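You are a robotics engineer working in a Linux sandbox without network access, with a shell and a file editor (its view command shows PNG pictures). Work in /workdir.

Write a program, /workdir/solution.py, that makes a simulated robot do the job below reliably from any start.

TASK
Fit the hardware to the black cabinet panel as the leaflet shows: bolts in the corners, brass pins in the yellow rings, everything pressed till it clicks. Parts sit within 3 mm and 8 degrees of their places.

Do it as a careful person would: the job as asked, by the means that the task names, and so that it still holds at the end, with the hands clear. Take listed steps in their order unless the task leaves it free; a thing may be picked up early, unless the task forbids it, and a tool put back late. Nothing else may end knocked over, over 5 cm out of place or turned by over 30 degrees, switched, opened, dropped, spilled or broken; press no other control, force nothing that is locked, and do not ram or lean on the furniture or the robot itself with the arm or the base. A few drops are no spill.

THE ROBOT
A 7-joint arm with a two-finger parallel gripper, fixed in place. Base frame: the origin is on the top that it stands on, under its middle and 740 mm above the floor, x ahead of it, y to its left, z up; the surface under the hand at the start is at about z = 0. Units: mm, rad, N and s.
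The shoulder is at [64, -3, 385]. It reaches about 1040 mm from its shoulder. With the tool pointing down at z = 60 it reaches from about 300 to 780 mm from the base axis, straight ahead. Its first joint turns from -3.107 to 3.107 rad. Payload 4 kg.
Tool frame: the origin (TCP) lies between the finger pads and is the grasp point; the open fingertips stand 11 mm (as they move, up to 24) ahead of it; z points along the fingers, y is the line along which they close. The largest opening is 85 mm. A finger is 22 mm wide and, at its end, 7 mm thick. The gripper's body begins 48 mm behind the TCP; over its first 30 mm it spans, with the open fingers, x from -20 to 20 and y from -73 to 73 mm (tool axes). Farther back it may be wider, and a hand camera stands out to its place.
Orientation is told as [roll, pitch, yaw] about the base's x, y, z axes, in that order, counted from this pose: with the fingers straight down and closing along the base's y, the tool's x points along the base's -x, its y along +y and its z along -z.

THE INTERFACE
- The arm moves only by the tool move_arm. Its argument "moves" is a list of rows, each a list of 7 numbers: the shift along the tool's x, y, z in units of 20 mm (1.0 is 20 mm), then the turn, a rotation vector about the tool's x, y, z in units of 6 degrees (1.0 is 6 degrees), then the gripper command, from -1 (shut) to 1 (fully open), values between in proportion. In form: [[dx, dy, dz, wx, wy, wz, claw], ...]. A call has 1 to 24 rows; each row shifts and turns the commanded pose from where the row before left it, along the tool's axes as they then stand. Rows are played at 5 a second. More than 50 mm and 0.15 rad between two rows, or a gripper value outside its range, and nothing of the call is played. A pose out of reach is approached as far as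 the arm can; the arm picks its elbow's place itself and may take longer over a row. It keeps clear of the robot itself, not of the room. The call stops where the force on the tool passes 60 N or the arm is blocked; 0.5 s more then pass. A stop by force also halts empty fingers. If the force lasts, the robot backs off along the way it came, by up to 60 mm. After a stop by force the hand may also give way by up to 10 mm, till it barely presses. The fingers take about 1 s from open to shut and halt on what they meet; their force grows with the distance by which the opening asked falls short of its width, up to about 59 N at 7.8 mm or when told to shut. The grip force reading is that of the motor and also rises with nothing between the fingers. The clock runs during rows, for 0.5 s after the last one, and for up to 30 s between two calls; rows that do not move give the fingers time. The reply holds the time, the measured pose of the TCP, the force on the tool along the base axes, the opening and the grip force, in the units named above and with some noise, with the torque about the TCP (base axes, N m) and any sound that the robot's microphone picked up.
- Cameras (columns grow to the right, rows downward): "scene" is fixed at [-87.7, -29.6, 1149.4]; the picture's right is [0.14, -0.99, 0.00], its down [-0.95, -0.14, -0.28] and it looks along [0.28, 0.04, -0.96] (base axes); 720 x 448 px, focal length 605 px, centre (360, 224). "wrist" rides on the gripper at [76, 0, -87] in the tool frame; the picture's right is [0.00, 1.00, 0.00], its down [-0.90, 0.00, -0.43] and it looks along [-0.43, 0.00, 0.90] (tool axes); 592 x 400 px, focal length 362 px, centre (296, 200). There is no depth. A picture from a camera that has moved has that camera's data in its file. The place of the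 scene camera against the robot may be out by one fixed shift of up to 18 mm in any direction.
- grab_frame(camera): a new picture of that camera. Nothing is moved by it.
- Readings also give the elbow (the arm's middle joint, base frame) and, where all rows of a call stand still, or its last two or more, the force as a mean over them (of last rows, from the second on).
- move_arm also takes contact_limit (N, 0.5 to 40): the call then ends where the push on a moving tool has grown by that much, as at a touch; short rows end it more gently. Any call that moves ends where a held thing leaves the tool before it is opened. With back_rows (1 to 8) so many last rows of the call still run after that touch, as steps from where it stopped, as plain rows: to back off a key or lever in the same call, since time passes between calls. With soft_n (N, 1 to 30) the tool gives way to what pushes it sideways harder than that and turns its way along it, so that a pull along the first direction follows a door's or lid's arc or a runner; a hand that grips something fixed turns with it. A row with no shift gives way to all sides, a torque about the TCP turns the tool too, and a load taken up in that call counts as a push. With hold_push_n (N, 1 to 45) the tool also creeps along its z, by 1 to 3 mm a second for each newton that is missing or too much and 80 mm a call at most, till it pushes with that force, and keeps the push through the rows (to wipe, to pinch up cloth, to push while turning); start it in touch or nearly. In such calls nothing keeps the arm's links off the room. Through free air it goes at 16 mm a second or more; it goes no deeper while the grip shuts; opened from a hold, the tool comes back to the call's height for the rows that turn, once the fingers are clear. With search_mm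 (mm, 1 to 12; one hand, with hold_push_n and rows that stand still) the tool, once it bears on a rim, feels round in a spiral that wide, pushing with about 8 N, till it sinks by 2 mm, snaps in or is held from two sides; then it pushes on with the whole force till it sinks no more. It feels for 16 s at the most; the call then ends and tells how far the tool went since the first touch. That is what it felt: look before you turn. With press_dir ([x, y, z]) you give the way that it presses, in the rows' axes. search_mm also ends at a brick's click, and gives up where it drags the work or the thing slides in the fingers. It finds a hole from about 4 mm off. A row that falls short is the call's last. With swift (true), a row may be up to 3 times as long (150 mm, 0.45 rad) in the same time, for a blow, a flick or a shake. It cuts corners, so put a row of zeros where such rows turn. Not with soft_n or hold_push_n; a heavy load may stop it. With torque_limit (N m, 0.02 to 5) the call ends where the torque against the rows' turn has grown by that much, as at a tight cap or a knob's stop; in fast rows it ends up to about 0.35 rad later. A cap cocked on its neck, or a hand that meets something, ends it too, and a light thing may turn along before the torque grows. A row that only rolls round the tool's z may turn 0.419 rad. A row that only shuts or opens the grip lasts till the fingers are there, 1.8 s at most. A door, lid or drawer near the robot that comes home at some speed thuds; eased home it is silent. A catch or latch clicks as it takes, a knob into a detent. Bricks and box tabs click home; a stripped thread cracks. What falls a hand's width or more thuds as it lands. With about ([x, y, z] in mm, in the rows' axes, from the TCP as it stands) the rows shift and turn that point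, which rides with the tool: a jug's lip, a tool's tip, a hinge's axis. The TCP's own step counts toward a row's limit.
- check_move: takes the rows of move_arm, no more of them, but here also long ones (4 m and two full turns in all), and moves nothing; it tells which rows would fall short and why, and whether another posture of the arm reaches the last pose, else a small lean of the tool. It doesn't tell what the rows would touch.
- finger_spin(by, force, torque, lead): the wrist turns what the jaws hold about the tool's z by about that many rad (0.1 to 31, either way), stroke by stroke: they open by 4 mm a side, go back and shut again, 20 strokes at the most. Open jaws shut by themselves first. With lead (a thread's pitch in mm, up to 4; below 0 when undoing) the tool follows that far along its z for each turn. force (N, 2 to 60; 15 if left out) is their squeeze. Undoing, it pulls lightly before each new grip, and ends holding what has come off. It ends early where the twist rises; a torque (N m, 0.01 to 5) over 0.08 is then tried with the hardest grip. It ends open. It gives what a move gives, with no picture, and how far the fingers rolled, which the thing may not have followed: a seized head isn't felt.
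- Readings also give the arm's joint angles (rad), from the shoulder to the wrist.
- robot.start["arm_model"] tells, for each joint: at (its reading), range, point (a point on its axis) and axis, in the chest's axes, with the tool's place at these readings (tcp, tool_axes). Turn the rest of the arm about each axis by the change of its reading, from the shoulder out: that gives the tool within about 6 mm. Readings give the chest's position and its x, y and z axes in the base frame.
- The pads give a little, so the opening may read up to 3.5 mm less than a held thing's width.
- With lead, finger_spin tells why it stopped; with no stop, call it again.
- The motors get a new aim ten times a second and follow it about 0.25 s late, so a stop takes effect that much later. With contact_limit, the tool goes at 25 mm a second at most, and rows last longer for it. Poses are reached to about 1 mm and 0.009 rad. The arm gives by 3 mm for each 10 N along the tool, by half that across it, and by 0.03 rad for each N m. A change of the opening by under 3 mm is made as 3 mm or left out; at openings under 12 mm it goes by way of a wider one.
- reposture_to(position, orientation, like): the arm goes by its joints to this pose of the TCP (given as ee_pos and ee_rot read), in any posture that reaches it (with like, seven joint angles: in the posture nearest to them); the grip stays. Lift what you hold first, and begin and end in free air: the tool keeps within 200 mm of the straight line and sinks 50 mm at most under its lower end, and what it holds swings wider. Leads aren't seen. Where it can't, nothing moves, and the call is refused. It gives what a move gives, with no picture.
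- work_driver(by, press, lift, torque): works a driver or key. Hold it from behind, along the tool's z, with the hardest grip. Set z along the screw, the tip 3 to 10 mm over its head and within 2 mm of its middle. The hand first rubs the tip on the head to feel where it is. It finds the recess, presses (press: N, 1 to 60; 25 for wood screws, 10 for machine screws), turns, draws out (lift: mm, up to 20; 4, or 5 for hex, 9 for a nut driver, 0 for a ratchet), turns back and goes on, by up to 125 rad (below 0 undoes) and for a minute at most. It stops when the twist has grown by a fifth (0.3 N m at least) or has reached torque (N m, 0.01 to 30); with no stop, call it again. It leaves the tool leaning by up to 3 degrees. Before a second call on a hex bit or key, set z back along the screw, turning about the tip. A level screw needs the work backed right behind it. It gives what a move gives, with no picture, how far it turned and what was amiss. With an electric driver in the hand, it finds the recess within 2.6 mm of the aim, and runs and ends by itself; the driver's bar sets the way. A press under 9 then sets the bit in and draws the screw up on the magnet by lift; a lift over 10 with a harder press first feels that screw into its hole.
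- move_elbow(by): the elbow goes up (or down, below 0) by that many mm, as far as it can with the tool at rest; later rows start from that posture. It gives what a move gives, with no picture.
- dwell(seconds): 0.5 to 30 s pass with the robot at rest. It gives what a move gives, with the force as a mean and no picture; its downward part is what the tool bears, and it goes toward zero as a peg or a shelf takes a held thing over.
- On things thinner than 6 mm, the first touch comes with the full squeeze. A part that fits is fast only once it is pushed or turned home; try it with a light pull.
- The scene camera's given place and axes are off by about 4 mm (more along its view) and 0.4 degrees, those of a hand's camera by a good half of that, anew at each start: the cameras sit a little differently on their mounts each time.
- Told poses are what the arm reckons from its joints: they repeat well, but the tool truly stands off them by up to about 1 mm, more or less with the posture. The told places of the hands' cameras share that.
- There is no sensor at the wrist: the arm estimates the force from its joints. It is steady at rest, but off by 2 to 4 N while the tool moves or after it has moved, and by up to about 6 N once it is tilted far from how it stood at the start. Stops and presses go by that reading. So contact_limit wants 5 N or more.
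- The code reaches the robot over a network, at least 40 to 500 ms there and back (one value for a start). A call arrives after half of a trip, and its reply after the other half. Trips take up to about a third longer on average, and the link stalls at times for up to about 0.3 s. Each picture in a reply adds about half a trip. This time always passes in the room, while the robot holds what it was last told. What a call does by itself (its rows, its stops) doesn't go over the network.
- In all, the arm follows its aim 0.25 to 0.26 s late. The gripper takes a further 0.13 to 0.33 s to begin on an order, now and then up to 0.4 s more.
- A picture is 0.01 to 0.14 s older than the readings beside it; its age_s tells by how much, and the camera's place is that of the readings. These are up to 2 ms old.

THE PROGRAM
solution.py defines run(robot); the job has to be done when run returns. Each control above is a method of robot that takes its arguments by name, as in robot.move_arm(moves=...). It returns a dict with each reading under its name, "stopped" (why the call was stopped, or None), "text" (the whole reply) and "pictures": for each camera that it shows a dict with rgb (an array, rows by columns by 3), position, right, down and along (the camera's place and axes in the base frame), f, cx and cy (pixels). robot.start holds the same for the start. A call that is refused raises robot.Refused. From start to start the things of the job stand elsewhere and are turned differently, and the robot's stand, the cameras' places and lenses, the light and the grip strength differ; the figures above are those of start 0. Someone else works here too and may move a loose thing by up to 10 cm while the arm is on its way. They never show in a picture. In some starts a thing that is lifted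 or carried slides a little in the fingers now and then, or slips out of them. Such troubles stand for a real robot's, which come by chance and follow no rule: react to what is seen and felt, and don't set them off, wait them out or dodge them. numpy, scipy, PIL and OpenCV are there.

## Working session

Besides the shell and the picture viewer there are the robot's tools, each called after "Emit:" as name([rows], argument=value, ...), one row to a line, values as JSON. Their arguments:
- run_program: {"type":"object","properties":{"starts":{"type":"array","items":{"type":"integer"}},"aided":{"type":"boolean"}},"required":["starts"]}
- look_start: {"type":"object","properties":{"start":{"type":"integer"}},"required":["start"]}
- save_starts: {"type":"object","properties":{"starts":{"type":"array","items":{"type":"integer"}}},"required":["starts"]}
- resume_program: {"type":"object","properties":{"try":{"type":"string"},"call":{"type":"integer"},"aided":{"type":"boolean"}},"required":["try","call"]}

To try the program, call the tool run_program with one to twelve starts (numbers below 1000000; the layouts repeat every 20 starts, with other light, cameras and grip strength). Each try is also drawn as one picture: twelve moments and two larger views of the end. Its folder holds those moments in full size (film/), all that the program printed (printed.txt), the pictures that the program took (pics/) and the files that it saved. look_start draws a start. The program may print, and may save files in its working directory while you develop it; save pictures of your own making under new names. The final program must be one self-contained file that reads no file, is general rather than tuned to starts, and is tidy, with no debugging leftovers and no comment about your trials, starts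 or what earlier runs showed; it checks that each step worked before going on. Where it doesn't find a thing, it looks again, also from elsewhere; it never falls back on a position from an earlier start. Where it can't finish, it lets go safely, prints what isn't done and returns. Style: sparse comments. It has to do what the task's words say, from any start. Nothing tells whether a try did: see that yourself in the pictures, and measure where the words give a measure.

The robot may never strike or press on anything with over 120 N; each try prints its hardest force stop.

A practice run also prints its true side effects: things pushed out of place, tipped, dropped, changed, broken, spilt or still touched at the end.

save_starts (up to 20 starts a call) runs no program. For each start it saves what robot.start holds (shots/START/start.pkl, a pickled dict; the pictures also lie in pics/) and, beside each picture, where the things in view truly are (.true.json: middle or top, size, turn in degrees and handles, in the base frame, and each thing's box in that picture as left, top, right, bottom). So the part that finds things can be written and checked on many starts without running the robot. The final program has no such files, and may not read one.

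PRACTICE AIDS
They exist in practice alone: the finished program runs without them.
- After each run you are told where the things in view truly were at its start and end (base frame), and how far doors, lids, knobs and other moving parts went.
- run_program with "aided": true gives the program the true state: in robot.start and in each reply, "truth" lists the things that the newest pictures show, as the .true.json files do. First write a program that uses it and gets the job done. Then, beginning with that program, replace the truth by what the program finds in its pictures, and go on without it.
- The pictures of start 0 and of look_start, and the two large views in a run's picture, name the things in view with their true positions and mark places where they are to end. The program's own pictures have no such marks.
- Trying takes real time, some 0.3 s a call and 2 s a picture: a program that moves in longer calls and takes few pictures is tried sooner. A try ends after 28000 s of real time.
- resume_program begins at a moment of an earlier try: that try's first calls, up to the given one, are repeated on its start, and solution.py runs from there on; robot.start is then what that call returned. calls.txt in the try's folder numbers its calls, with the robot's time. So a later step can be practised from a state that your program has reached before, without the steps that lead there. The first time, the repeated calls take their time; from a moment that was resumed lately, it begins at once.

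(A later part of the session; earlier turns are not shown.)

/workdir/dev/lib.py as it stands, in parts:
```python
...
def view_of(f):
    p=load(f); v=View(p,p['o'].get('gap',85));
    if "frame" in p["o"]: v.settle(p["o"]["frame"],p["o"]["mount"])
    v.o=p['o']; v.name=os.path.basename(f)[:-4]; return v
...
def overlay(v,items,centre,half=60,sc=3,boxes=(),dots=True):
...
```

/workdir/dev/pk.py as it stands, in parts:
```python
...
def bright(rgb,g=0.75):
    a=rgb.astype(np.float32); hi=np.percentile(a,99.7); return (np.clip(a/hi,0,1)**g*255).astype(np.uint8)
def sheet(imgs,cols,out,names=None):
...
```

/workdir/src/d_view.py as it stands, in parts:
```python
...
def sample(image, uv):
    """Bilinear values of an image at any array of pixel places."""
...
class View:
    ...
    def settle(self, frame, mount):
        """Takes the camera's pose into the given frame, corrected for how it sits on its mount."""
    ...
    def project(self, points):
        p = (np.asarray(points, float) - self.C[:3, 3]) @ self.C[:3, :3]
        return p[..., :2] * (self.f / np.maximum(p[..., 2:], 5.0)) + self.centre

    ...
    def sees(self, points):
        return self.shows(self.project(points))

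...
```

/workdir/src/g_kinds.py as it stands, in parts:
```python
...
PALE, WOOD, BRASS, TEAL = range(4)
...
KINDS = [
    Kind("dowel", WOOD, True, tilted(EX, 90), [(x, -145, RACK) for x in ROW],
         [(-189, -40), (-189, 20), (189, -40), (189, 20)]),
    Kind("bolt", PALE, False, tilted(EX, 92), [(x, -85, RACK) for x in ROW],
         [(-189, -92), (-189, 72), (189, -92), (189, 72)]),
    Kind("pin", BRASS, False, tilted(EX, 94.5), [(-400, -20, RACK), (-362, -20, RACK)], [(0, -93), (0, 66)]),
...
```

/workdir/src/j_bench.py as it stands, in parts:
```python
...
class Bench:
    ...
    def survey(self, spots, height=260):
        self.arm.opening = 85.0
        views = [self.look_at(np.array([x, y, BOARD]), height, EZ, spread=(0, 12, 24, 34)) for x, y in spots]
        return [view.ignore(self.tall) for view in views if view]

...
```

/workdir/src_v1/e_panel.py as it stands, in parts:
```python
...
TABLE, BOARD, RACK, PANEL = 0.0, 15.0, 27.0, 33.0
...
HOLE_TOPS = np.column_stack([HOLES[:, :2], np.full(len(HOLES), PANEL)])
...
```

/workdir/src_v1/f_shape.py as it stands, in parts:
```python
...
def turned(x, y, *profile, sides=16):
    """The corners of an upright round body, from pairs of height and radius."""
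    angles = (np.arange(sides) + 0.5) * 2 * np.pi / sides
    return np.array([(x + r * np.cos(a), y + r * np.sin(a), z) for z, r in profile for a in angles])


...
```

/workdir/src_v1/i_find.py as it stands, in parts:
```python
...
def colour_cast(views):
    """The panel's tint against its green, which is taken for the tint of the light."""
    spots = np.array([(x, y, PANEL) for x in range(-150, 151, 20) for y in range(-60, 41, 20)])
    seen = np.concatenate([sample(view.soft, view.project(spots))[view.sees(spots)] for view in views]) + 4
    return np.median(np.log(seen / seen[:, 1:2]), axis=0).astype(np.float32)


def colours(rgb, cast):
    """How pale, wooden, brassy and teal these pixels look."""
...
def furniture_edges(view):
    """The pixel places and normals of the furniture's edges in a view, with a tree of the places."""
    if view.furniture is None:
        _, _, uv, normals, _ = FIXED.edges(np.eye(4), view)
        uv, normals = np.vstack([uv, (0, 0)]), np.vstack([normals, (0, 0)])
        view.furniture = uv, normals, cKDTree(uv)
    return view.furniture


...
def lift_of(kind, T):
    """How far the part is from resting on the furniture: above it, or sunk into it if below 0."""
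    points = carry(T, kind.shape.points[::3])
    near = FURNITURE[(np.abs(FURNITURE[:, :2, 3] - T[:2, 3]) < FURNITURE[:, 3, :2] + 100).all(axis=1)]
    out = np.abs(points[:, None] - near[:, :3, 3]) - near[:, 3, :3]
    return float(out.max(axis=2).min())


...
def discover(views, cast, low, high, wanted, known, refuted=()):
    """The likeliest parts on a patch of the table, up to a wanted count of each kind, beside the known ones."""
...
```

```bash
cd /workdir && ls runs/022_start240 | grep -v '^c[0-9]' ; grep -v '    push\|   glide\|^slack\|^floor\|^gripped' runs/022_start240/log.txt | cut -c1-170 | head -120
```

```text
calls.txt
film
film.png
log.txt
pics
printed.txt
solution.py
   reposture [ 0.0  0.2  0.5  1.7 -0.3  1.7  2.6] [-0.4  0.2 -0.0  1.6 -0.3  1.7  2.5]
   reposture [ 1.5  0.7  1.3  2.4 -0.4  0.6 -1.2] [ 0.6  0.4 -0.0  2.4  0.7  0.7 -2.5]
   reposture [-0.3  0.6  0.5  2.3  0.2  0.6 -2.3] [-0.6  0.6 -0.0  2.2  0.5  0.7 -2.7]
missing []
===== dowel [-189.0  -40.0] 81.5
plan dowel [-306.0 -143.0   30.0] 1.9 inf
plan dowel [-294.1   10.0   18.9] 7.2 6.7
plan dowel [-336.0   27.8   18.9] 6.2 6.5
plan dowel [-440.3  -20.7   18.9] 4.9 6.5
locate dowel [-306.0 -143.0   30.0] 0.62 -> True [-306.1 -143.5   30.1] 0.41 tilt 0 views 22 23
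plan dowel [-306.1 -143.5   30.1] 1.9 inf
   reposture [ 0.7  0.8 -0.8  2.0  0.9  0.7  0.6] [ 1.2  0.6 -0.0  2.0  0.0  0.5  1.4]
pick dowel w 8/17 lean 0 cost 1.7 seen 0.72 of 0.41 moved [-0.1  0.2  0.0] 0.1 deg c024
   reposture [ 1.4  0.6  0.8  2.2 -0.8  0.7 -0.6] [ 0.8  0.5 -0.0  2.2 -0.0  0.5 -1.4]
inhand 0.71>0.74 k0 0.78 [-0.1  0.0 -0.0] [-0.0 -0.1 -0.0] c025
stands dowel 0.17 [-1.1  0.7  5.0] tilt 0.4 truth [-0.9  0.4  5.1] tilt 0 yaw 181 c026
stands dowel 0.57 [-1.1  0.8  5.5] tilt 1.6 truth [-0.9  0.4  5.1] tilt 0 yaw 181 c027
press lean 0 [ 0.3  0.9 10.4]
   ! 196.7 [-188.8  -39.7   73.4] [-0.0 -1.0 30.0] ['heard: snap']
===== dowel [-189.0   20.0] 197.9
plan dowel [-294.1   10.0   18.9] 7.7 6.7
plan dowel [-336.0   27.8   18.9] 6.4 6.5
plan dowel [-440.3  -20.7   18.9] 5.0 6.5
   reposture [ 0.9  0.9 -0.4  1.3  0.4  1.0 -0.4] [ 1.1  0.9 -0.0  1.4 -0.0  0.9 -0.1]
locate dowel [-440.3  -20.7   18.9] 0.54 -> True [-439.3  -20.8   19.0] 0.67 tilt 90 views 29 30
plan dowel [-439.3  -20.8   19.0] 5.1 6.5
pick dowel w 8/17 lean -20 cost 4.0 seen 0.71 of 0.67 moved [0.2 0.3 0.2] 0.2 deg c031
inhand 0.11>0.46 k1 0.58 [ 1.1 -0.1  0.6] [-0.0 -0.4 -0.1] c032
stands dowel 0.42 [-0.0 -0.5  5.4] tilt 0.3 truth [0.4 0.4 6.1] tilt 178 yaw 0 c033
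press lean 0 [-0.9 -0.6  9.5]
   ! 278.8 [-189.7   19.2   73.5] [ 0.0 -2.0 24.0] ['heard: snap']
===== dowel [189.0 -40.0] 280.1
plan dowel [-294.1   10.0   18.9] 7.1 6.7
plan dowel [-336.0   27.8   18.9] 6.1 6.5
locate dowel [-336.0   27.8   18.9] 0.65 -> True [-335.8   27.8   18.9] 0.68 tilt 90 views 34 35
plan dowel [-335.8   27.8   18.9] 6.1 6.5
pick dowel w 8/17 lean -20 cost 5.3 seen 0.64 of 0.68 moved [ 0.4 -0.4  0.1] 0.0 deg c036
   reposture [ 0.4  1.4 -0.6  2.4  1.2  1.6  2.4] [ 0.9  1.2 -0.0  2.5  1.2  1.0  2.6]
inhand 0.17>0.31 k7 0.48 [ 1.6 -0.1  5.4] [-0.0 10.2 -0.0] c037
inhand 0.48>0.51 k0 0.57 [-0.2  0.0 -0.0] [-0.0  0.3 -0.0] c038
blocked at 9.7
TROUBLE there is no free way
plan dowel [-294.1   10.0   18.9] 7.1 6.7
plan dowel [188.6 -40.5  48.5] 1.7 inf
   reposture [-0.1  0.7  0.5  2.0 -0.3  0.9  2.3] [-0.4  0.6 -0.0  2.0  0.0  0.9  2.0]
   reposture [-0.0  0.7  1.0  2.3 -1.0  0.8 -1.1] [-0.7  0.5 -0.0  2.3 -0.2  0.4 -2.0]
locate dowel [229.6 -42.6  18.8] 0.64 -> True [230.0 -42.0  19.0] 0.66 tilt 90 views 41 42
locate dowel [188.6 -40.5  48.5] 0.68 -> True [230.0 -42.0  19.0] 0.66 tilt 90 views 39 42
plan dowel [230.0 -42.0  19.0] 6.1 6.5
   reposture [-1.3  0.7 -0.6  2.1  0.2  0.7 -1.0] [-0.9  0.6 -0.0  2.1 -0.3  0.7 -0.4]
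pick dowel w 8/17 lean -20 cost 5.3 seen 0.70 of 0.66 moved [-0.3 -0.4  0.1] 0.2 deg c043
   reposture [ 0.3  1.4 -0.7  2.4  1.2  1.7  2.4] [ 0.9  1.2 -0.0  2.5  1.2  1.0  2.6]
inhand 0.31>0.43 k0 0.44 [-0.2 -0.0 -0.2] [-0.0  0.4 -0.0] c044
blocked at 10.3
inhand 0.13>0.46 k1 0.51 [ 0.7 -0.0  0.4] [-0.0 -0.6 -0.0] c045
stands dowel 0.51 [ 0.5 -0.5  8.4] tilt 1.6 truth [-0.9 -1.0 10.1] tilt 179 yaw -2 c046
   ! 435.6 [153.0 -56.3 397.0] [-2.0 -0.0 -1.0] ["out of reach, approached as far as the arm can: row 9 (row 9: the arm would meet the robot's body; short by 8.0 mm and 0
   reposture [ 0.0  0.6 -1.2  2.4  0.7  2.0  3.1] [ 0.9  0.3 -0.0  2.4  0.8  1.5 -2.8]
press lean -6 [ 0.2 -0.5 12.6]
   ! 471.9 [186.7 -49.0  74.1] [ 1.0 -0.0 30.0] ['heard: snap']
===== dowel [189.0  20.0] 473.1
   reposture [ 0.6  0.7 -0.5  1.9  0.8  0.7 -0.1] [ 1.0  0.7 -0.0  1.9  0.2  0.5  0.4]
locate dowel [-294.1   10.0   18.9] 0.70 -> True [-294.0    9.4   19.1] 0.70 tilt 90 views 47 48
plan dowel [-294.0    9.4   19.1] 7.2 6.7
pick dowel w 8/17 lean 0 cost 3.0 seen 0.68 of 0.70 moved [0.3 0.0 0.1] 0.3 deg c049
inhand 0.69>0.71 k0 0.71 [ 0.0 -0.0  0.0] [-0.0  0.0 -0.0] c050
locate dowel [ -0.2 -15.5  37.3] 0.70 -> True [ -0.5 -15.7  37.0] 0.62 tilt 90 views 51 52
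plan dowel [ -0.5 -15.7  37.0] 5.1 6.6
   reposture [-1.8  1.5 -0.7  2.4 -0.2  0.3  2.5] [-1.2  1.2 -0.0  2.4 -1.2  0.9 -2.6]
pick dowel w 8/17 lean 70 cost 4.7 seen 0.73 of 0.62 moved [-0.4 -0.6  0.1] 0.1 deg c053
   reposture [-0.8  0.8 -0.6  1.9  0.4  1.0 -0.5] [-0.4  0.7 -0.0  1.9 -0.0  0.9 -0.1]
inhand 0.09>0.78 k1 0.91 [-1.2  0.0 -0.7] [-0.0 -0.8  0.0] c054
stands dowel 0.53 [ 0.3 -0.1  5.2] tilt 0.7 truth [ 0.4 -0.0  5.1] tilt 3 yaw 44 c055
press lean 0 [0.5 0.2 9.0]
   ! 613.0 [189.2  20.2  74.0] [ 2.0 -2.0  2.0] ['heard: snap', 'stopped in row 1: the force on the tool passed its limit at 60 N (the readings are from after the stop); 
===== bolt [-189.0  -92.0] 614.0
plan bolt [-260.8  -83.3   39.1] 1.4 inf
plan bolt [-351.0  -83.2   39.2] 1.3 inf
plan bolt [-305.7  -83.2   39.1] 1.4 inf
plan bolt [-395.8  -83.6   39.4] 1.3 inf
locate bolt [-351.0  -83.2   39.2] 0.44 -> True [-350.8  -83.3   39.5] 0.47 tilt 1 views 56 57
plan bolt [-350.8  -83.3   39.5] 1.3 inf
pick bolt w 8/17 lean -1 cost 1.2 seen 0.60 of 0.47 moved [ 0.3  0.2 -0.1] 0.5 deg c058
inhand 0.43>0.59 k0 0.68 [0.3 0.0 0.1] [-0.0  0.5  0.0] c059
   ! 653.3 [-189.3  -90.1   61.5] [ 2.0  1.0 13.0] ['heard: snap']
stands bolt 0.57 [-0.5  2.4  0.6] tilt 1.7 truth [-1.1  0.4  0.8] tilt 0 yaw 59 c060
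===== bolt [-189.0   72.0] 656.8
plan bolt [-260.8  -83.3   39.1] 1.4 inf
plan bolt [-305.7  -83.2   39.1] 1.4 inf
plan bolt [-395.8  -83.6   39.4] 1.3 inf
locate bolt [-395.8  -83.6   39.4] 0.36 -> True [-395.7  -83.1   39.3] 0.45 tilt 1 views 61 62
plan bolt [-395.7  -83.1   39.3] 1.4 inf
   reposture [ 1.5  0.8  0.5  1.7 -0.5  0.8 -1.3] [ 1.2  0.8 -0.0  1.6  0.0  0.7 -1.8]
pick bolt w 8/17 lean 1 cost 1.2 seen 0.60 of 0.45 moved [-0.4  0.2 -0.1] 0.3 deg c063
inhand 0.29>0.57 k0 0.62 [-0.8 -0.0 -0.4] [-0.0 -0.8 -0.0] c064
   ! 701.2 [-188.2   73.7   60.8] [-2.0 -2.0 11.0] ['heard: snap']
stands bolt 0.57 [-0.9  0.6  0.1] tilt 2.8 truth [0.6 1.4 0.8] tilt 1 yaw -15 c065
===== bolt [189.0 -92.0] 704.7
plan bolt [-260.8  -83.3   39.1] 1.9 inf
plan bolt [-305.7  -83.2   39.1] 1.8 inf
locate bolt [-305.7  -83.2   39.1] 0.43 -> True [-305.8  -83.4   39.2] 0.41 tilt 1 views 66 67
plan bolt [-305.8  -83.4   39.2] 1.8 inf
pick bolt w 8/17 lean -11 cost 1.5 seen 0.58 of 0.41 moved [ 0.4 -0.4 -0.1] 0.1 deg c068
inhand 0.47>0.60 k0 0.62 [ 0.6 -0.1  0.3] [ 0.0  0.2 -0.0] c069
   ! 743.1 [190.2 -89.8  62.9] [-3.0 -4.0 12.0] ['heard: snap']
stands bolt 0.55 [-0.5 -0.6  2.2] tilt 3.6 truth [-1.1 -1.0 -0.2] tilt 0 yaw 268 c070
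===== bolt [189.0  72.0] 746.7
   reposture [ 1.7  1.0  0.4  1.5  0.2  1.3 -1.8] [ 1.5  1.0 -0.0  1.5  0.4  1.4 -2.1]
locate bolt [-260.8  -83.3   39.1] 0.47 -> True [-260.8  -83.2   39.1] 0.47 tilt 1 views 71 72
plan bolt [-260.8  -83.2   39.1] 1.4 inf
   reposture [ 0.6  0.7 -0.7  2.0  0.8  0.7 -0.3] [ 1.1  0.6 -0.0  2.1  0.0  0.5  0.5]
pick bolt w 8/17 lean -1 cost 1.2 seen 0.63 of 0.47 moved [ 0.8 -0.4 -0.1] 0.3 deg c073
   reposture [ 0.2  0.6  0.8  2.1 -0.7  0.7 -0.7] [-0.3  0.5 -0.0  2.1  0.0  0.5 -1.5]
inhand 0.51>0.63 k0 0.66 [ 0.5 -0.0  0.4] [ 0.0 -0.1 -0.0] c074
   ! 809.5 [188.3  72.0  60.8] [-3.0 -6.0 12.0] ['heard: snap']
stands bolt 0.57 [ 0.1 -0.1  2.0] tilt 1.9 truth [-0.4 -0.0 -0.2] tilt 2 yaw 164 c075
===== pin [  0.0 -93.0] 813.2
plan pin [-404.0   20.6   19.8] inf 7.0
plan pin [-336.4   69.2   19.8] inf 7.2
locate pin [-404.0   20.6   19.8] 0.59 -> True [-403.3   20.3   19.9] 0.55 tilt 95 views 76 77
```

```bash
cd /workdir && cat dev/snaps.py && python dev/snaps.py '022_*' | cut -c1-200 | head -90; nproc; free -g
```

```text
import sys,re,glob
for f in sorted(sum([glob.glob('/workdir/runs/'+a+'/log.txt') for a in sys.argv[1:]],[])):
    out={};kind=None;last=None;mode='';tilt=''
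    L=open(f).read().split('\n')
    for i,l in enumerate(L):
        if l.startswith('====='): kind=l[6:].split('[')[0].strip()
        if l.startswith('floor lift'): mode='g'+l.split()[-1]; tilt=''
        if l.startswith('stands'): m=re.search(r'truth.*tilt (\d+)',l); t=int(m.group(1)) if m else -1; tl=min(t,180-t)
        if l.startswith('press lean'): mode='P'; tilt='t%d'%tl
        if l.startswith('    push'):
            last=float(re.search(r'F \[(.*?)\]',l).group(1).split()[2]); h=l.split()[2]
            if not L[i+1].startswith(('    push','   !')) and 'snap' not in L[i-1] and last>20: out.setdefault(kind,[]).append('%s%s:NO%.0f'%(mode,tilt,last))
        if 'heard: snap' in l: out.setdefault(kind,[]).append('%s%s:%.0f'%(mode,tilt,last or 0))
    print(f.split('/')[3],'; '.join(k[:2]+k[6:8]+' '+' '.join(v) for k,v in out.items()))
022_start240 do g0:NO33 Pt0:30 Pt2:24 Pt1:35 g-19:NO35 Pt3:43; bo g1:11 g1:9 g-10:11 g0:10; pi Pt2:14 g1:22; cl g0:NO37 Pt0:33 g-2:21; pl g-8:21 g-30:16; hi g1:22 g-20:25; hico g-10:11 g-20:24; ha g0:
022_start241 do g0:14 g0:17 Pt1:19 g0:NO23 Pt0:10; bo g0:11 g0:12 g-9:9 g0:11
022_start243 do g-21:28 g-20:NO29 Pt1:38 g-20:NO34 Pt3:NO52 Pt3:52 g0:NO29 g0:NO31 Pt0:40; bo g-20:11 g0:13 g-9:9 g-10:10; pi g-10:16 g0:16; cl g-1:26 g-1:22; pl g-20:22 g2:10; hi g-20:19 g0:33; hico 
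022_start244 do Pt0:21 Pt1:18 Pt1:11 g-20:NO22 Pt1:10; bo g0:7 g0:12 g-9:12 g0:7; pi g-20:24 g0:19; cl g-1:28 g0:25; pl g-9:23 g-26:18; hi g-9:NO39 Pt18:23 g-17:31; hico g-10:18 g-21:22; ha g0:24; ha 
2
               total        used        free      shared  buff/cache   available
Mem:               3           0           3           0           0           3
Swap:              0           0           0
```

```bash
cd /workdir && grep -v '    push\|   glide\|^slack\|^floor\|^gripped\|reposture\|^plan' runs/022_start240/log.txt | cut -c1-150 | sed -n '76,200p'
```

```text
inhand 0.68>0.73 k0 0.74 [-0.3 -0.0 -0.2] [ 0.0  0.1 -0.0] c084
   ! 939.5 [ -4.6 -74.5  61.8] [ 1.0 -1.0  8.0] ['the tool went since the first touch: [0.1, -0.4, -5.4]', 'stopped in row 3: it sank and bears again,
felt 939.5 [ -4.6 -74.5  61.8] err [0.0 0.0 0.0] 0.0 F [ 1.4 -1.1  8.1] gap 7.4 70.7 stopped in row 3: it sank and bears again, or is held from two si
stands pin 0.52 [ 0.3 -0.7  5.0] tilt 3.5 truth [-0.1 -0.3  4.6] tilt 2 yaw 90 c085
press lean -18 [-0.2 -0.5  8.7]
   ! 958.4 [  0.2 -95.7  73.0] [-1.0 -2.0 12.0] ['heard: snap']
===== pin [ 0.0 66.0] 959.4
locate pin [-336.4   69.2   19.8] 0.58 -> True [-336.7   68.4   19.9] 0.70 tilt 94 views 86 87
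pick pin w 8/17 lean 0 cost 3.2 seen 0.75 of 0.70 moved [0.3 0.2 0.0] 0.2 deg c088
inhand 0.61>0.73 k0 0.75 [-0.2  0.0 -0.2] [-0.0  0.0  0.0] c089
locate pin [-0.2 20.4 38.0] 0.70 -> True [ 0.4 20.0 37.8] 0.61 tilt 95 views 90 91
pick pin w 8/17 lean 65 cost 5.4 seen 0.71 of 0.61 moved [-0.2 -0.8 -0.0] 0.2 deg c092
inhand 0.31>0.61 k1 0.68 [-0.9 -0.1 -0.5] [ 0.0  0.1 -0.0] c093
TROUBLE the part sits badly in the fingers
inhand 0.59>0.60 k0 0.74 [-0.0 -0.1 -0.1] [ 0.0  0.2 -0.0] c094
locate pin [  0.1 -14.6  45.2] 0.61 -> True [ -0.3 -14.7  45.0] 0.58 tilt 0 views 95 96
pick pin w 8/17 lean 0 cost 2.2 seen 0.79 of 0.58 moved [ 0.2 -0.0  0.0] 0.1 deg c097
inhand 0.42>0.63 k0 0.63 [ 0.4 -0.0  0.3] [ 0.0 -0.6 -0.0] c098
   ! 1111.3 [ 0.7 66.2 60.2] [-0.0 -1.0 17.0] ['heard: snap']
stands pin 0.73 [-0.6  0.1  2.6] tilt 1.8 truth [-0.5 -0.3  0.6] tilt 0 yaw -15 c099
===== clip [-110.0   98.0] 1114.8
locate clip [-316.0  -21.1   30.8] 0.51 -> True [-315.7  -18.2   31.1] 0.63 tilt 1 views 100 101
pick clip w 14/23 lean 1 cost 1.2 seen 0.79 of 0.63 moved [ 0.0  0.0 -0.0] 0.2 deg c102
inhand 0.58>0.65 k0 0.68 [-0.0  0.1 -0.2] [-0.0  0.1  0.0] c103
stands clip 0.77 [-0.1  1.2  1.4] tilt 1.1 truth [-0.3  1.1  1.5] tilt 0 yaw 179 c104
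press lean 0 [-0.3  0.2  5.9]
   ! 1202.7 [-110.0   98.1   72.6] [ 5.0 -8.0 37.0] ['heard: snap']
===== clip [55.0 98.0] 1203.9
locate clip [-244.1   16.6   22.1] 0.66 -> True [-244.3   16.1   22.1] 0.74 tilt 90 views 105 106
pick clip w 28/37 lean -20 cost 3.2 seen 0.61 of 0.74 moved [ 0.1  0.6 -0.0] 0.4 deg c107
inhand 0.22>0.82 k0 0.87 [ 0.4 -0.2  0.8] [-0.0  0.9 -0.1] c108
locate clip [ 0.0 20.0 45.0] 0.74 -> True [ 1.5 20.7 45.4] 0.77 tilt 0 views 109 110
pick clip w 14/23 lean 0 cost 1.1 seen 0.78 of 0.77 moved [-0.0  0.0  0.1] 0.3 deg c111
inhand 0.51>0.62 k0 0.65 [ 0.4 -0.1 -0.2] [ 0.0  1.3 -0.1] c112
blocked at 8.5
inhand 0.60>0.68 k0 0.72 [ 0.1 -0.1 -0.2] [-0.0  0.3 -0.0] c113
   ! 1335.8 [55.7 98.4 58.7] [ 3.0 -4.0 24.0] ['heard: snap']
stands clip 0.76 [0.4 0.4 0.8] tilt 1.2 truth [-0.3  0.5  0.5] tilt 0 yaw 179 c114
===== plate [-122.0  -93.0] 1339.3
locate plate [ 279.4 -146.8   27.3] 0.53 -> True [ 279.4 -146.2   27.5] 0.57 tilt 0 views 115 116
pick plate w 40/49 lean -10 cost 2.1 seen 0.62 of 0.57 moved [-0.4  0.0  0.3] 1.1 deg c117
inhand 0.76>0.78 k0 0.79 [ 0.0 -0.0  0.0] [ 0.0 -0.6 -0.1] c118
blocked at 9.4
inhand 0.66>0.77 k0 0.78 [ 0.1  0.1 -0.2] [ 0.0 -1.3 -0.1] c119
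   ! 1419.2 [-125.2  -92.7   58.6] [-1.0  5.0 27.0] ['heard: snap']
stands plate 0.76 [-1.3  0.7  1.0] tilt 1.8 truth [-1.1  0.2 -0.2] tilt 0 yaw 179 c120
===== plate [122.0 -93.0] 1422.8
locate plate [ 337.9 -162.9   25.5] 0.56 -> True [ 337.7 -163.0   25.6] 0.68 tilt 31 views 121 122
pick plate w 12/21 lean 1 cost 4.1 seen 0.70 of 0.68 moved [-0.2 -0.0  0.3] 0.2 deg c123
inhand 0.30>0.57 k0 0.61 [-0.4 -0.0 -1.0] [-0.0  0.3 -0.0] c124
   ! 1467.7 [121.9 -74.4  60.6] [-1.0  0.0 20.0] ['heard: snap']
stands plate 0.65 [-0.0  0.5  1.0] tilt 0.3 truth [-0.1 -0.8 -0.2] tilt 0 yaw 0 c125
===== hinge [-122.0  -93.0] 1471.2
locate hinge [309.9 -59.7  25.8] 0.61 -> True [309.6 -59.5  25.9] 0.63 tilt 5 views 126 127
pick hinge w 18/27 lean 5 cost 1.3 seen 0.72 of 0.63 moved [-0.1  0.4  0.9] 0.7 deg c128
inhand 0.55>0.64 k0 0.65 [-0.3  0.2 -0.6] [ 0.0 -0.8 -0.2] c129
   ! 1523.4 [-122.6  -93.0   62.8] [ 2.0 -1.0 23.0] ['heard: snap']
stands hinge 0.70 [-0.4  0.2  1.3] tilt 0.9 truth [-0.2  0.3  0.3] tilt 0 yaw 0 c130
===== hinge [122.0 -93.0] 1527.6
locate hinge [476.8 -42.0  12.1] 0.59 -> True [476.2 -42.0  11.1] 0.63 tilt 5 views 131 132
pick hinge w 18/27 lean -1 cost 2.2 seen 0.75 of 0.63 moved [-0.1  0.0  0.5] 0.5 deg c133
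inhand 0.55>0.78 k0 0.78 [ 0.1 -0.2  0.1] [ 0.0 -0.9 -0.2] c134
locate hinge [ 70.6 -15.1  45.4] 0.63 -> True [ 72.0 -14.6  44.0] 0.68 tilt 5 views 135 136
pick hinge w 18/27 lean -25 cost 1.8 seen 0.66 of 0.68 moved [-0.0 -0.4 -0.1] 0.4 deg c137
inhand 0.40>0.75 k0 0.77 [-0.9 -0.2  0.4] [-0.1  0.2 -0.2] c138
   ! 1637.3 [121.8 -87.9  64.7] [-0.0 -3.0 26.0] ['heard: snap']
stands hinge 0.57 [-0.1 -0.2  0.8] tilt 0.5 truth [-0.2 -0.6  0.3] tilt 0 yaw 0 c139
===== hinge cover [-122.0  -93.0] 1641.1
locate hinge cover [380.5  91.7  31.6] 0.57 -> True [380.4  91.3  31.4] 0.64 tilt 0 views 140 141
pick hinge cover w 17/26 lean -10 cost 1.9 seen 0.63 of 0.64 moved [ 0.3 -0.4 -0.0] 0.1 deg c142
inhand 0.74>0.75 k0 0.80 [-0.0  0.0 -0.1] [ 0.0 -0.2  0.0] c143
   ! 1674.3 [-122.5  -89.9   80.0] [-1.0 -1.0 13.0] ['heard: snap']
stands hinge cover 0.81 [ 0.1 -0.5 -0.2] tilt 0.7 truth [-0.1  0.2  0.7] tilt 0 yaw 0 c144
===== hinge cover [122.0 -93.0] 1678.0
locate hinge cover [280.3  91.9  31.6] 0.47 -> True [280.3  91.7  31.4] 0.65 tilt 0 views 145 146
pick hinge cover w 17/26 lean -20 cost 2.7 seen 0.66 of 0.65 moved [ 0.1 -0.6  0.0] 0.3 deg c147
inhand 0.64>0.77 k0 0.77 [-0.2  0.0 -0.2] [ 0.0  0.1 -0.0] c148
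   ! 1711.8 [121.7 -89.7  79.8] [ 0.0 -2.0 26.0] ['heard: snap']
stands hinge cover 0.72 [-0.3  0.6  1.9] tilt 0.5 truth [-0.1 -0.8  0.7] tilt 0 yaw 0 c149
===== hanger [135.0  66.0] 1715.2
locate hanger [-413.6  105.2   29.3] 0.63 -> True [-413.4  105.3   29.6] 0.72 tilt 0 views 150 151
pick hanger w 52/61 lean 0 cost 1.4 seen 0.74 of 0.72 moved [0.4 0.4 0.4] 0.7 deg c152
inhand 0.62>0.77 k0 0.77 [ 0.1  0.1 -0.5] [ 0.2 -0.1 -0.2] c153
   ! 1763.1 [134.2  65.9  63.0] [-0.0 -4.0 28.0] ['heard: snap']
stands hanger 0.79 [-0.6 -0.3  1.6] tilt 1.4 truth [-0.4 -0.2 -0.2] tilt 0 yaw 0 c154
===== hanger cover [135.0  66.0] 1767.0
locate hanger cover [-280.3   76.9   26.1] 0.69 -> True [-280.2   76.5   26.2] 0.75 tilt 1 views 155 156
pick hanger cover w 42/51 lean -1 cost 1.1 seen 0.72 of 0.75 moved [ 0.5  0.1 -0.5] 0.5 deg c157
inhand 0.31>0.57 k0 0.59 [-0.5 -0.2 -0.1] [ 0.1 -0.4 -0.2] c158
   ! 1836.7 [135.0  65.9  58.7] [ 1.0 -6.0 21.0] ['heard: snap']
stands hanger cover 0.77 [0.1 0.5 1.2] tilt 0.3 truth [-0.5  0.2 -0.9] tilt 0 yaw 0 c159
```

```bash
cd /workdir && grep  'TROUBLE\|=====\|thud\|left the\|pop' runs/022_start244/log.txt | cut -c1-130 | head -70; cat runs/022_start244/printed.txt | tail -5
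```

```text
===== dowel [-189.0  -40.0] 66.5
===== dowel [-189.0   20.0] 150.9
===== dowel [189.0 -40.0] 210.8
TROUBLE the part sits badly in the fingers
TROUBLE the part sits badly in the fingers
===== dowel [189.0  20.0] 385.2
===== bolt [-189.0  -92.0] 485.4
===== bolt [-189.0   72.0] 518.1
===== bolt [189.0 -92.0] 553.5
===== bolt [189.0  72.0] 589.8
===== pin [  0.0 -93.0] 635.3
   ! 814.7 [ 16.8 -35.5 114.4] [ 1.0 -4.0 -0.0] ['stopped in row 10: the held thing left the tool; the commanded pose is now the m
TROUBLE the part is not held as it should be
TROUBLE the part is not held as it should be
TROUBLE the part sits badly in the fingers
===== pin [ 0.0 66.0] 993.0
   ! 1028.4 [  1.7  19.0 142.4] [-0.0 -3.0  0.0] ['heard: thud', 'stopped in row 2: the held thing left the tool; the commanded po
TROUBLE the part is not held as it should be
   ! 1077.0 [51.0  6.5 79.0] [ 0.0 -1.0 -0.0] ['stopped in row 3: the held thing left the tool; the commanded pose is now the meas
TROUBLE the part is not held as it should be
TROUBLE the part sits badly in the fingers
===== clip [-110.0   98.0] 1204.5
   ! 1221.9 [-109.4   98.4   83.7] [ 1.0 -1.0  1.0] ['stopped in row 9: the held thing left the tool; the commanded pose is now th
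TROUBLE the part is not held as it should be
===== clip [55.0 98.0] 1348.5
   ! 1385.7 [-44.8 -24.0 116.0] [-1.0 -3.0  6.0] ['stopped in row 24: the held thing left the tool; the commanded pose is now the 
TROUBLE the part is not held as it should be
TROUBLE the part is not where it was
===== plate [-122.0  -93.0] 1525.1
===== plate [122.0 -93.0] 1579.8
===== hinge [-122.0  -93.0] 1651.6
===== hinge [122.0 -93.0] 1705.8
===== hinge cover [-122.0  -93.0] 1746.2
===== hinge cover [122.0 -93.0] 1776.7
===== hanger [135.0  66.0] 1859.2
===== hanger cover [135.0  66.0] 1901.1
pin: the part sits badly in the fingers
clip: the part is not held as it should be
clip: the part is not held as it should be
clip: the part is not where it was
All parts are fitted.
```

```bash
cd /workdir && cat dev/t_hand.py dev/t_plan.py dev/both.sh dev/t_search.py dev/pk.py; ls -la runs/022_start240/pics | head -5; du -sh runs; df -h . | tail -1
```

```text
from lib import *
NAMES={'wooden dowel':'dowel','connecting bolt':'bolt','brass shelf pin':'pin','back panel clip':'clip','cross plate':'plate','door hinge':'hinge','hinge cover':'hinge cover','wall hanger':'hanger','hanger cover':'hanger cover'}
np.set_printoptions(precision=1,floatmode='fixed',sign=' ')
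for d in sorted(glob.glob('/workdir/runs/'+sys.argv[1])):
    L=open(d+'/log.txt').read().split('\n')
    for i,l in enumerate(L):
        if l.startswith('pick'): pick=l
        if not l.startswith('inhand') or pick.split()[1] not in ('dowel','pin'): continue
        ln=int(re.search(r'lean (-?\d+)',pick).group(1)) if (re:=__import__('re')) else 0
        if not L[i+1].startswith('slack') or abs(ln)<15: continue
        n=l.split()[-1]; v=view_of(f'{d}/{n}.pkl'); items,_=pickle.load(open(f'{d}/{n}.ov','rb')); name,guess=items[0]; sh=SHAPES[name]; ax=v.o['T'][:3,:3]
        tr=[carry(inv(v.o['frame']),t['centre']) for t in v.o.get('truth') or [] if NAMES.get(t['name'])==name]
        m=carry(guess,sh.middle); tr=min(tr,key=lambda t:np.linalg.norm(t-m),default=m*np.nan)
        T=fit(sh,guess,[v],stiffness((1.2,0.15,1.2),(0.004,0.02,0.004),ax),(),2.5)
        print(d[-3:],n,name,ln,'%.2f>%.2f'%(support(sh,guess,[v]),support(sh,T,[v])),'fit',((carry(T,sh.middle)-m)@ax)[[0,2]],'%.1f'%(turn_of(T[:3,:3]@guess[:3,:3].T)@ax[:,1]/DEG),'truth',(tr-m)@ax)
from data import *
K={k.name:k for k in KINDS}
st=pickle.load(open(sorted(glob.glob('/workdir/shots/*/start.pkl'))[0],'rb'))
def scene(d):
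    d=glob.glob('/workdir/runs/01[89]_start'+d)[0]; F=pickle.load(open(d+'/found.pk','rb')); P,leaf=F[-2][1],F[-1][1]
    parts=[Part(K[n],T,s) for n,T,s in F[:-2]]; kin=Kinematics(st); kin.frame=P
    return parts,kin,np.concatenate([FURNITURE,WALL,leaf,placed(inv(P),ROBOT_STAND)])
lean=lambda T:int(round(np.arccos(np.clip(-T[2,2],-1,1))/DEG))*(1 if T[2,0]>-0.01 else -1)
if __name__=='__main__':
  for d in sys.argv[1:]:
    parts,kin,fixed=scene(d); t=time.time(); line=d
    for kind in KINDS:
        line+=' '+kind.name[:2]+kind.name[6:8].strip()+':'
        todo=[p for p in parts if p.kind is kind]
        for place in kind.places:
            opts=[]
            for part in todo:
                pl=Planner(kin,np.concatenate([fixed]+[p.boxes for p in parts if p is not part]))
                c,g=pl.direct(kind,part.T,place); s=' %.1f'%c if g else ' '
                if g is not None:
                    a,b=lean(g.tool),lean(pl.seat(kind,place,g.G,g.width)[1]@g.G)
                    if abs(a)>26 or abs(b)>26: s+='(%d,%d)'%(a,b)
                if c>4.5:
                    c2,g,T=pl.staged(kind,part.T,place); s+='>%.1f'%c2; c=min(c,c2)
                    if g is None: s+=str(np.round(part.middle).astype(int)).replace(' ','_')
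                    elif apart(g.tool,g.T@g.G)[1]>0.01 or g.width not in [h.width for h in HOLDS[kind.name]]: s+='r%.0f/%.0f'%(g.width,apart(g.tool,g.T@g.G)[1]/DEG)
                opts.append((c,s,part))
            if not opts: continue
            c,s,part=min(opts,key=lambda o:o[0]); todo.remove(part); line+=s
            part.T=place
    print(line,'%.0fs'%(time.time()-t),flush=True)
export OMP_NUM_THREADS=1; (python3 $1 200 201 202 203 204 205 206 207 208 209 > /tmp/o1 2>&1 &  python3 $1 210 211 212 213 214 215 216 217 218 219 > /tmp/o2 2>&1; wait); cat /tmp/o1 /tmp/o2
from data import *
TR=pickle.load(open('/workdir/dev/truth.pkl','rb'))
def load_run(d):
    d=glob.glob('/workdir/runs/01[89]_start'+d)[0]
    V,_,P=survey(d); V0=[view_of(f) for f in sorted(glob.glob(d+'/c[0-9]*.pkl'))]
    V0=[v.settle(P,V[0].o['mount']) for v in V0]; cast=colour_cast(V0); leaf=find_leaflet(V0)
    return d,[v.ignore(leaf).ignore(placed(inv(P),ROBOT_STAND)) for v in V],TR[d],cast,P,leaf
if __name__=='__main__':
  for d in sys.argv[1:]:
    d,V,T,cast,P,leaf=load_run(d); t=time.time(); line=d[-3:]
    F=discover(V,cast,(-560,-280),(540,230),{k:len(k.places) for k in KINDS},[])
    pickle.dump([(p.kind.name,p.T,p.score) for p in F]+[('P',P,0),('leaf',leaf,0)],open(d+'/found.pk','wb'))
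    for kind in KINDS:
        tr=[x for x in T if x[0]==kind.name]; out=[]; G=[p for p in F if p.kind is kind]
        for x in tr:
            r=[p for p in G if np.linalg.norm((p.middle-x[1])[:2])<7]
            if r:
                p=r[0]; G.remove(p); e=np.linalg.norm(p.middle-x[1]); ti=np.arccos(p.T[2,2])/DEG; dt=min(abs(ti-x[3]),abs(180-ti-x[3]) if kind.name=='dowel' else 99)
                if (p.score<0.5 and x[3]>0) or e>3.3 or dt>5: out.append('%.2f'%p.score+(' e%.1f'%e if e>3.3 else '')+(' t%.0f/%d'%(ti,x[3]) if dt>5 or x[3] else '')+',')
            else: out.append('MISS%s'%x[1].round())
        out+=['F%.2f%s'%(p.score,p.middle.round()) for p in G]
        if out: line+=' | '+kind.name+' '+' '.join(out)
    print(line,'%.0fs'%(time.time()-t),flush=True)
import pickle,numpy as np,cv2,sys,glob,os
from PIL import Image
def load(f):
    o=pickle.load(open(f,'rb')); p=list(o['pictures'].values())[0]; p['o']=o; return p
def bright(rgb,g=0.75):
    a=rgb.astype(np.float32); hi=np.percentile(a,99.7); return (np.clip(a/hi,0,1)**g*255).astype(np.uint8)
def sheet(imgs,cols,out,names=None):
    h=max(i.shape[0] for i in imgs); w=max(i.shape[1] for i in imgs)
    W=np.zeros((h*((len(imgs)+cols-1)//cols),w*cols,3),np.uint8)
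    for k,i in enumerate(imgs):
        if i.ndim==2: i=np.dstack([i]*3)
        i=np.ascontiguousarray(i)
        if names: cv2.putText(i,str(names[k]),(3,14),0,0.5,(255,0,255),1)
        W[(k//cols)*h:(k//cols)*h+i.shape[0],(k%cols)*w:(k%cols)*w+i.shape[1]]=i
    Image.fromarray(W).save(out)
if __name__=='__main__':
    d,cols,sc,half=sys.argv[1],int(sys.argv[2]),float(sys.argv[3]),int(sys.argv[4])
    I=[];N=[]
    for pat in sys.argv[5:]:
        for f in sorted(glob.glob(f'{d}/{pat}.pkl')):
            r=load(f)['rgb']
            if half: r=r[max(0,200-half):200+half,max(0,296-half):296+half]
            I.append(cv2.resize(bright(r),None,fx=sc,fy=sc,interpolation=cv2.INTER_CUBIC)); N.append(os.path.basename(f)[:-4])
    sheet(I,cols,'/tmp/a.png',N)
total 50300
drwxr-xr-x 2 agent agent  12288 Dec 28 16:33 .
drwxr-xr-x 4 agent agent   4096 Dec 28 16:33 ..
-rw-r--r-- 1 agent agent    194 Jan  1  1970 000_scene.json
-rw-r--r-- 1 agent agent 484898 Jan  1  1970 000_scene.png
2.1G	runs
/dev/vda        252G  3.6G   78G   5% /
```

```bash
cd /workdir && cat > dev/t_ring.py <<'E'
from t_search import *
for d in sys.argv[1:]:
    dd=glob.glob('/workdir/runs/01[89]_start'+d)[0]
    V,_,P=survey(dd); V0=[view_of(f) for f in sorted(glob.glob(dd+'/c[0-9]*.pkl'))]
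    V0=[v.settle(P,V[0].o['mount']) for v in V0]; cast=colour_cast(V0)
    ring=turned(0,0,(0,float(os.environ.get('R',6))))
    out=[]
    for top in HOLE_TOPS[:10]:
        s=np.concatenate([colours(sample(v.soft,v.project(top+ring)),cast)[v.sees(top+ring),BRASS] for v in V0[1:]])
        out.append(np.median(s))
    print(d,np.round(out,1))
E
sh dev/both.sh dev/t_ring.py; python dev/t_hand.py '022_*' | head -50
```

```text
200 [0. 0. 0. 0. 0. 0. 0. 0. 0. 0.]
201 [0. 0. 0. 0. 0. 0. 0. 0. 0. 0.]
202 [0. 0. 0. 0. 0. 0. 0. 0. 0. 0.]
203 [0. 0. 0. 0. 0. 0. 0. 0. 0. 0.]
204 [0. 0. 0. 0. 0. 0. 0. 0. 0. 0.]
205 [0. 0. 0. 0. 0. 0. 0. 0. 0. 0.]
206 [0. 0. 0. 0. 0. 0. 0. 0. 0. 0.]
207 [0. 0. 0. 0. 0. 0. 0. 0. 0. 0.]
208 [0. 0. 0. 0. 0. 0. 0. 0. 0. 0.]
209 [0.  0.  0.2 0.  0.  0.  0.  0.2 0.  0. ]
210 [0. 0. 0. 0. 0. 0. 0. 0. 0. 0.]
211 [0. 0. 0. 0. 0. 0. 0. 0. 0. 0.]
212 [0. 0. 0. 0. 0. 0. 0. 0. 0. 0.]
213 [0. 0. 0. 0. 0. 0. 0. 0. 0. 0.]
214 [0. 0. 0. 0. 0. 0. 0. 0. 0. 0.]
215 [0. 0. 0. 0. 0. 0. 0. 0. 0. 0.]
216 [0.  0.  0.3 0.  0.  0.  0.  0.1 0.  0. ]
217 [0. 0. 0. 0. 0. 0. 0. 0. 0. 0.]
218 [0. 0. 0. 0. 0. 0. 0. 0. 0. 0.]
219 [0. 0. 0. 0. 0. 0. 0. 0. 0. 0.]
240 c032 dowel -20 0.34>0.51 fit [ 1.0  0.9] 0.1 truth [ 1.0  0.3  1.0]
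240 c037 dowel -20 0.29>0.46 fit [ 1.2  0.9] -0.3 truth [ 1.1  0.2 -0.1]
240 c038 dowel -20 0.48>0.50 fit [-0.3  0.1] 0.1 truth [-0.1 -0.2 -4.1]
240 c044 dowel -20 0.42>0.53 fit [-0.4 -0.1] -0.0 truth [-0.7  0.2 -0.5]
240 c045 dowel -20 0.40>0.48 fit [ 0.6  0.2] -1.2 truth [ 0.0  0.0 -0.3]
240 c054 dowel 70 0.46>0.62 fit [-0.9 -1.6] -0.0 truth [-1.3 -0.3 -0.4]
240 c083 pin 66 0.52>0.58 fit [ 0.1  0.4] -0.2 truth [-1.2 -0.4  2.6]
240 c084 pin 66 0.52>0.61 fit [-0.4 -0.2] -0.1 truth [-1.4 -0.8  1.6]
240 c093 pin 65 0.34>0.54 fit [-0.8 -0.7] -0.0 truth [-0.7 -0.7 -0.5]
241 c039 dowel -20 0.41>0.43 fit [ 0.1  0.3] -0.2 truth [ 1.3 -0.4  0.1]
241 c044 dowel -19 0.41>0.44 fit [ 0.7  0.6] 0.1 truth [ 0.2  0.1  3.1]
241 c078 pin 64 0.47>0.49 fit [-0.4  0.2] -0.0 truth [-0.3  0.9  1.8]
241 c079 pin 64 0.33>0.45 fit [ 1.1  0.4] 0.2 truth [ 2.0  0.6  0.9]
243 c025 dowel -20 0.52>0.57 fit [ 0.1 -0.4] 0.6 truth [ 0.9 -0.1 -0.9]
243 c034 dowel 70 0.51>0.69 fit [-0.7 -0.3] -0.1 truth [-0.7  0.5  0.6]
243 c043 dowel 70 0.48>0.67 fit [-0.6 -0.9] 0.0 truth [-0.9  0.3 -0.8]
243 c071 dowel -49 0.46>0.69 fit [ 1.0  0.4] -0.5 truth [ 0.2  0.4  1.0]
243 c072 dowel -49 0.43>0.60 fit [ 1.0  0.4] -0.2 truth [ 5.1  0.5 -4.8]
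243 c073 dowel -49 0.34>0.50 fit [-0.4 -0.7] -0.4 truth [ 4.2  0.7 -7.1]
243 c207 pin 64 0.39>0.52 fit [-1.0 -0.6] 0.1 truth [-0.1 -0.1  0.1]
243 c221 pin 64 0.44>0.58 fit [-0.3 -0.6] -0.1 truth [-0.7  0.5  0.2]
244 c025 dowel -20 0.49>0.54 fit [ 0.3  0.2] 0.0 truth [ 0.8 -0.9  0.4]
244 c030 dowel -20 0.37>0.53 fit [-1.0 -0.1] 0.2 truth [-0.7 -0.2  0.5]
244 c039 dowel -20 0.48>0.64 fit [ 0.5  0.8] 0.5 truth [ 0.7  0.2  0.9]
244 c043 dowel 70 0.43>0.63 fit [-0.4 -1.1] 0.4 truth [-0.6 -0.3 -0.7]
244 c054 dowel 70 0.65>0.70 fit [ 0.1 -0.4] 0.4 truth [-0.2 -0.7  0.3]
244 c083 pin 67 0.44>0.44 fit [-0.5 -0.1] -0.1 truth [-1.3  0.0  0.8]
244 c084 pin 67 0.50>0.48 fit [-0.3  0.0] 0.0 truth [-0.8 -0.2  1.0]
244 c103 pin 65 0.39>0.56 fit [-0.7 -0.5] 0.2 truth [-0.5 -0.4 -0.5]
244 c108 pin -20 0.48>0.68 fit [-1.0 -0.1] -0.1 truth [-0.6 -0.1 -0.7]
244 c125 pin 65 0.39>0.49 fit [-0.4 -0.4] 0.1 truth [-0.7 -0.8  0.9]
```

```bash
cd /workdir && cat > dev/t_ring.py <<'E'
from t_search import *
I=[]
for d in sys.argv[1:]:
    dd=glob.glob('/workdir/runs/01[89]_start'+d)[0]
    V,_,P=survey(dd); V0=[view_of(f) for f in sorted(glob.glob(dd+'/c[0-9]*.pkl'))]
    V0=[v.settle(P,V[0].o['mount']) for v in V0]
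    rows=[]
    for y in (66,-93):
        g=np.array([[(x,y+dy,PANEL) for x in np.arange(-75,75,0.5)] for dy in np.arange(9,-9,-0.5)])
        v=max(V0[1:],key=lambda v:v.sees(g).mean())
        rows.append(sample(v.rgb,v.project(g)))
    I.append(bright(np.vstack(rows)))
sheet(I,4,'/tmp/a.png',sys.argv[1:])
E
python dev/t_ring.py $(seq 200 219)
```

```text
(no output)
```

View /tmp/a.png

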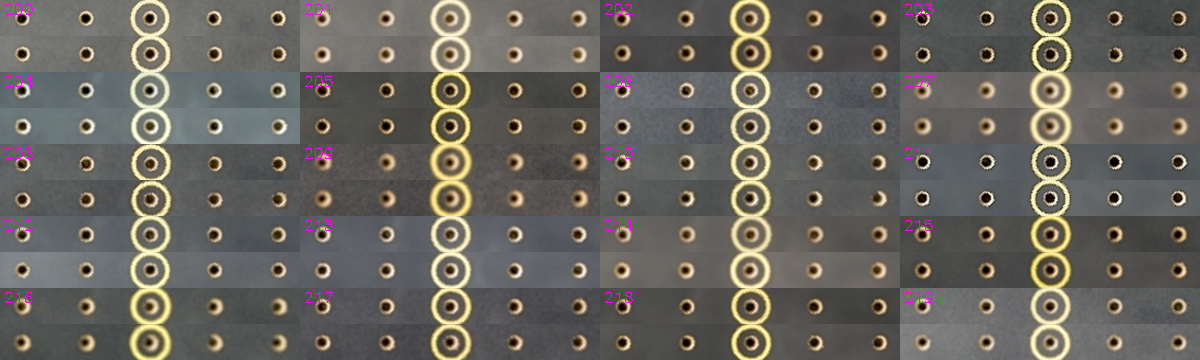

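```bash
cd /workdir && grep -n 'locate dowel\|stands dowel' runs/022_start243/log.txt | cut -c1-150 | tail -32; grep -h 'stands dowel 0.[012]' runs/022_*/log.txt | cut -c1-120
```

```text
318:locate dowel [177.9 -40.4  40.2] 0.46 -> True [182.4 -38.4  48.6] 0.59 tilt 179 views 90 91
345:stands dowel 0.70 [ 0.4 -0.1  6.4] tilt 1.1 truth [ 1.4 -0.2  5.0] tilt 0 yaw 178 c094
362:locate dowel [ -18.2 -171.8   28.8] 0.58 -> False [ -18.2 -171.8   28.8] 0.58 tilt 146 views 104 105
363:locate dowel [  10.4 -175.7   30.3] 0.48 -> False [ -18.2 -171.8   28.8] 0.58 tilt 146 views 102 105
364:locate dowel [ -39.2 -193.4    4.5] 0.40 -> False [ -18.2 -171.8   28.8] 0.58 tilt 146 views 101 105
365:locate dowel [  -1.0 -168.5   28.9] 0.60 -> False [ -18.2 -171.8   28.8] 0.58 tilt 146 views 99 105
370:locate dowel [ -17.8 -174.4   27.1] 0.38 -> True [ -22.3 -172.5   31.5] 0.44 tilt 161 views 115 117
371:locate dowel [  13.2 -185.6    4.6] 0.54 -> True [ -22.3 -172.5   31.5] 0.44 tilt 161 views 112 117
372:locate dowel [  61.9 -174.4   29.4] 0.38 -> True [ -22.3 -172.5   31.5] 0.44 tilt 161 views 110 117
374:locate dowel [ -22.3 -172.5   31.5] 0.44 -> False [ -22.3 -172.5   31.5] 0.44 tilt 161 views 118 120
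378:locate dowel [ -71.1 -195.3    3.9] 0.41 -> False [ -71.1 -195.3    3.9] 0.41 tilt 90 views 127 126
379:locate dowel [ -34.4 -171.6   18.8] 0.39 -> False [ -71.1 -195.3    3.9] 0.41 tilt 90 views 125 126
381:locate dowel [ -34.4 -171.6   18.8] 0.39 -> True [ -34.4 -173.0   14.3] 0.43 tilt 89 views 127 128
387:locate dowel [ -34.3 -172.6   18.9] 0.44 -> True [ -35.3 -172.8   18.9] 0.38 tilt 90 views 133 134
388:locate dowel [ -16.0 -196.2    3.9] 0.39 -> True [ -35.3 -172.8   18.9] 0.38 tilt 90 views 131 134
389:locate dowel [ -34.4 -173.0   14.3] 0.43 -> True [ -35.3 -172.8   18.9] 0.38 tilt 90 views 129 134
396:locate dowel [ -35.3 -172.8   18.9] 0.38 -> True [ -34.5 -173.0   14.4] 0.45 tilt 90 views 136 137
401:locate dowel [ -34.5 -173.0   14.4] 0.45 -> True [ -35.1 -180.0   18.9] 0.39 tilt 90 views 138 139
407:locate dowel [ -51.6 -181.7    7.6] 0.36 -> True [ -34.1 -173.2   18.9] 0.44 tilt 90 views 145 146
408:locate dowel [ -90.5 -128.2   26.6] 0.35 -> True [ -34.1 -173.2   18.9] 0.44 tilt 90 views 143 146
409:locate dowel [ -35.6 -178.4   18.3] 0.39 -> True [ -34.1 -173.2   18.9] 0.44 tilt 90 views 141 146
414:locate dowel [ -34.1 -173.2   18.9] 0.44 -> True [ -33.3 -171.6   15.7] 0.49 tilt 88 views 148 149
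418:locate dowel [ -33.3 -171.6   15.7] 0.49 -> True [ -34.3 -172.2   18.9] 0.41 tilt 90 views 150 152
423:locate dowel [ -33.5 -172.1   19.1] 0.41 -> True [ -34.4 -173.0   14.5] 0.45 tilt 91 views 154 155
428:locate dowel [ -34.4 -173.0   14.5] 0.45 -> True [ -35.9 -179.6   18.9] 0.38 tilt 90 views 156 157
433:locate dowel [ -35.1 -179.3   18.9] 0.38 -> True [ -34.5 -173.3   14.0] 0.35 tilt 90 views 159 160
437:locate dowel [ -66.1 -184.4    8.2] 0.40 -> False [ -66.1 -184.4    8.2] 0.40 tilt 68 views 163 162
438:locate dowel [ -34.5 -173.3   14.0] 0.35 -> False [ -66.1 -184.4    8.2] 0.40 tilt 68 views 161 162
443:locate dowel [ -86.5 -126.0   17.6] 0.50 -> True [ -85.8 -125.9   18.4] 0.42 tilt 72 views 170 171
444:locate dowel [ -34.7 -171.5   18.9] 0.48 -> True [ -85.8 -125.9   18.4] 0.42 tilt 72 views 167 171
446:locate dowel [ -85.8 -125.9   18.4] 0.42 -> False [ -85.8 -125.9   18.4] 0.42 tilt 72 views 172 173
450:locate dowel [  54.8 -169.4   30.6] 0.58 -> False [  54.8 -169.4   30.6] 0.58 tilt 156 views 178 179
stands dowel 0.17 [-1.1  0.7  5.0] tilt 0.4 truth [-0.9  0.4  5.1] tilt 0 yaw 181 c026
stands dowel 0.00 [-0.1  0.4  3.3] tilt 1.2 truth [-0.5  0.1  2.9] tilt 1 yaw 225 c044
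```

```bash
cd /workdir && cat > dev/t_false.py <<'E'
from lib import *
d=glob.glob('/workdir/runs/022_start243')[0]; K={k.name:k for k in KINDS}
V0=[view_of(f'{d}/c{n:03d}.pkl') for n in range(6)]; L=view_of(f'{d}/c020.pkl'); V0=[v.settle(L.o['frame'],L.o['mount']) for v in V0]; cast=colour_cast(V0)
I=[];N=[]
for a,b,p in [(104,105,(-18,-172,28)),(136,137,(-34,-173,19)),(131,132,(-16,-196,4)),(170,171,(-86,-126,18)),(178,179,(55,-169,30)),(90,91,(182,-38,48))]:
    V=[view_of(f'{d}/c{n:03d}.pkl') for n in (a,b)]; p=np.array(p,float)
    F=discover(V,cast,p[:2]-40,p[:2]+40,{K['dowel']:1},[])
    for v in V:
        I.append(overlay(v,[(f.kind.shape,f.T) for f in F],F[0].middle if F else p,50,2)); N.append(v.name+' %.2f'%(F[0].score if F else 0))
    print(a,[(f.middle,round(f.score,2),round(f.T[2,2],2),round(lift_of(f.kind,f.T),1)) for f in F])
sheet(I,6,'/tmp/a.png',N)
E
sed -i 's/uv, normals = np.vstack(\[uv, (0, 0)\]), np.vstack(\[normals, (0, 0)\])/uv, normals = (np.vstack([rows, np.zeros((3, 2))]) for rows in (uv, normals))/' src/i_find.py; python dev/t_false.py
```

```text
104 [(array([ -31.84, -172.16,   18.84]), np.float64(0.41), np.float64(0.0), -0.0)]
136 [(array([ -36.86, -180.07,   18.8 ]), np.float64(0.3), np.float64(0.0), -0.0)]
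131 [(array([  -4.6 , -186.03,    5.96]), np.float64(0.39), np.float64(0.01), -7.4)]
170 [(array([ -94.19, -126.05,   19.51]), np.float64(0.42), np.float64(-0.01), -7.9)]
178 [(array([  56.53, -171.23,   27.99]), np.float64(0.26), np.float64(0.92), -1.9)]
90 [(array([182.39, -38.43,  48.68]), np.float64(0.59), np.float64(1.0), 0.7)]
```

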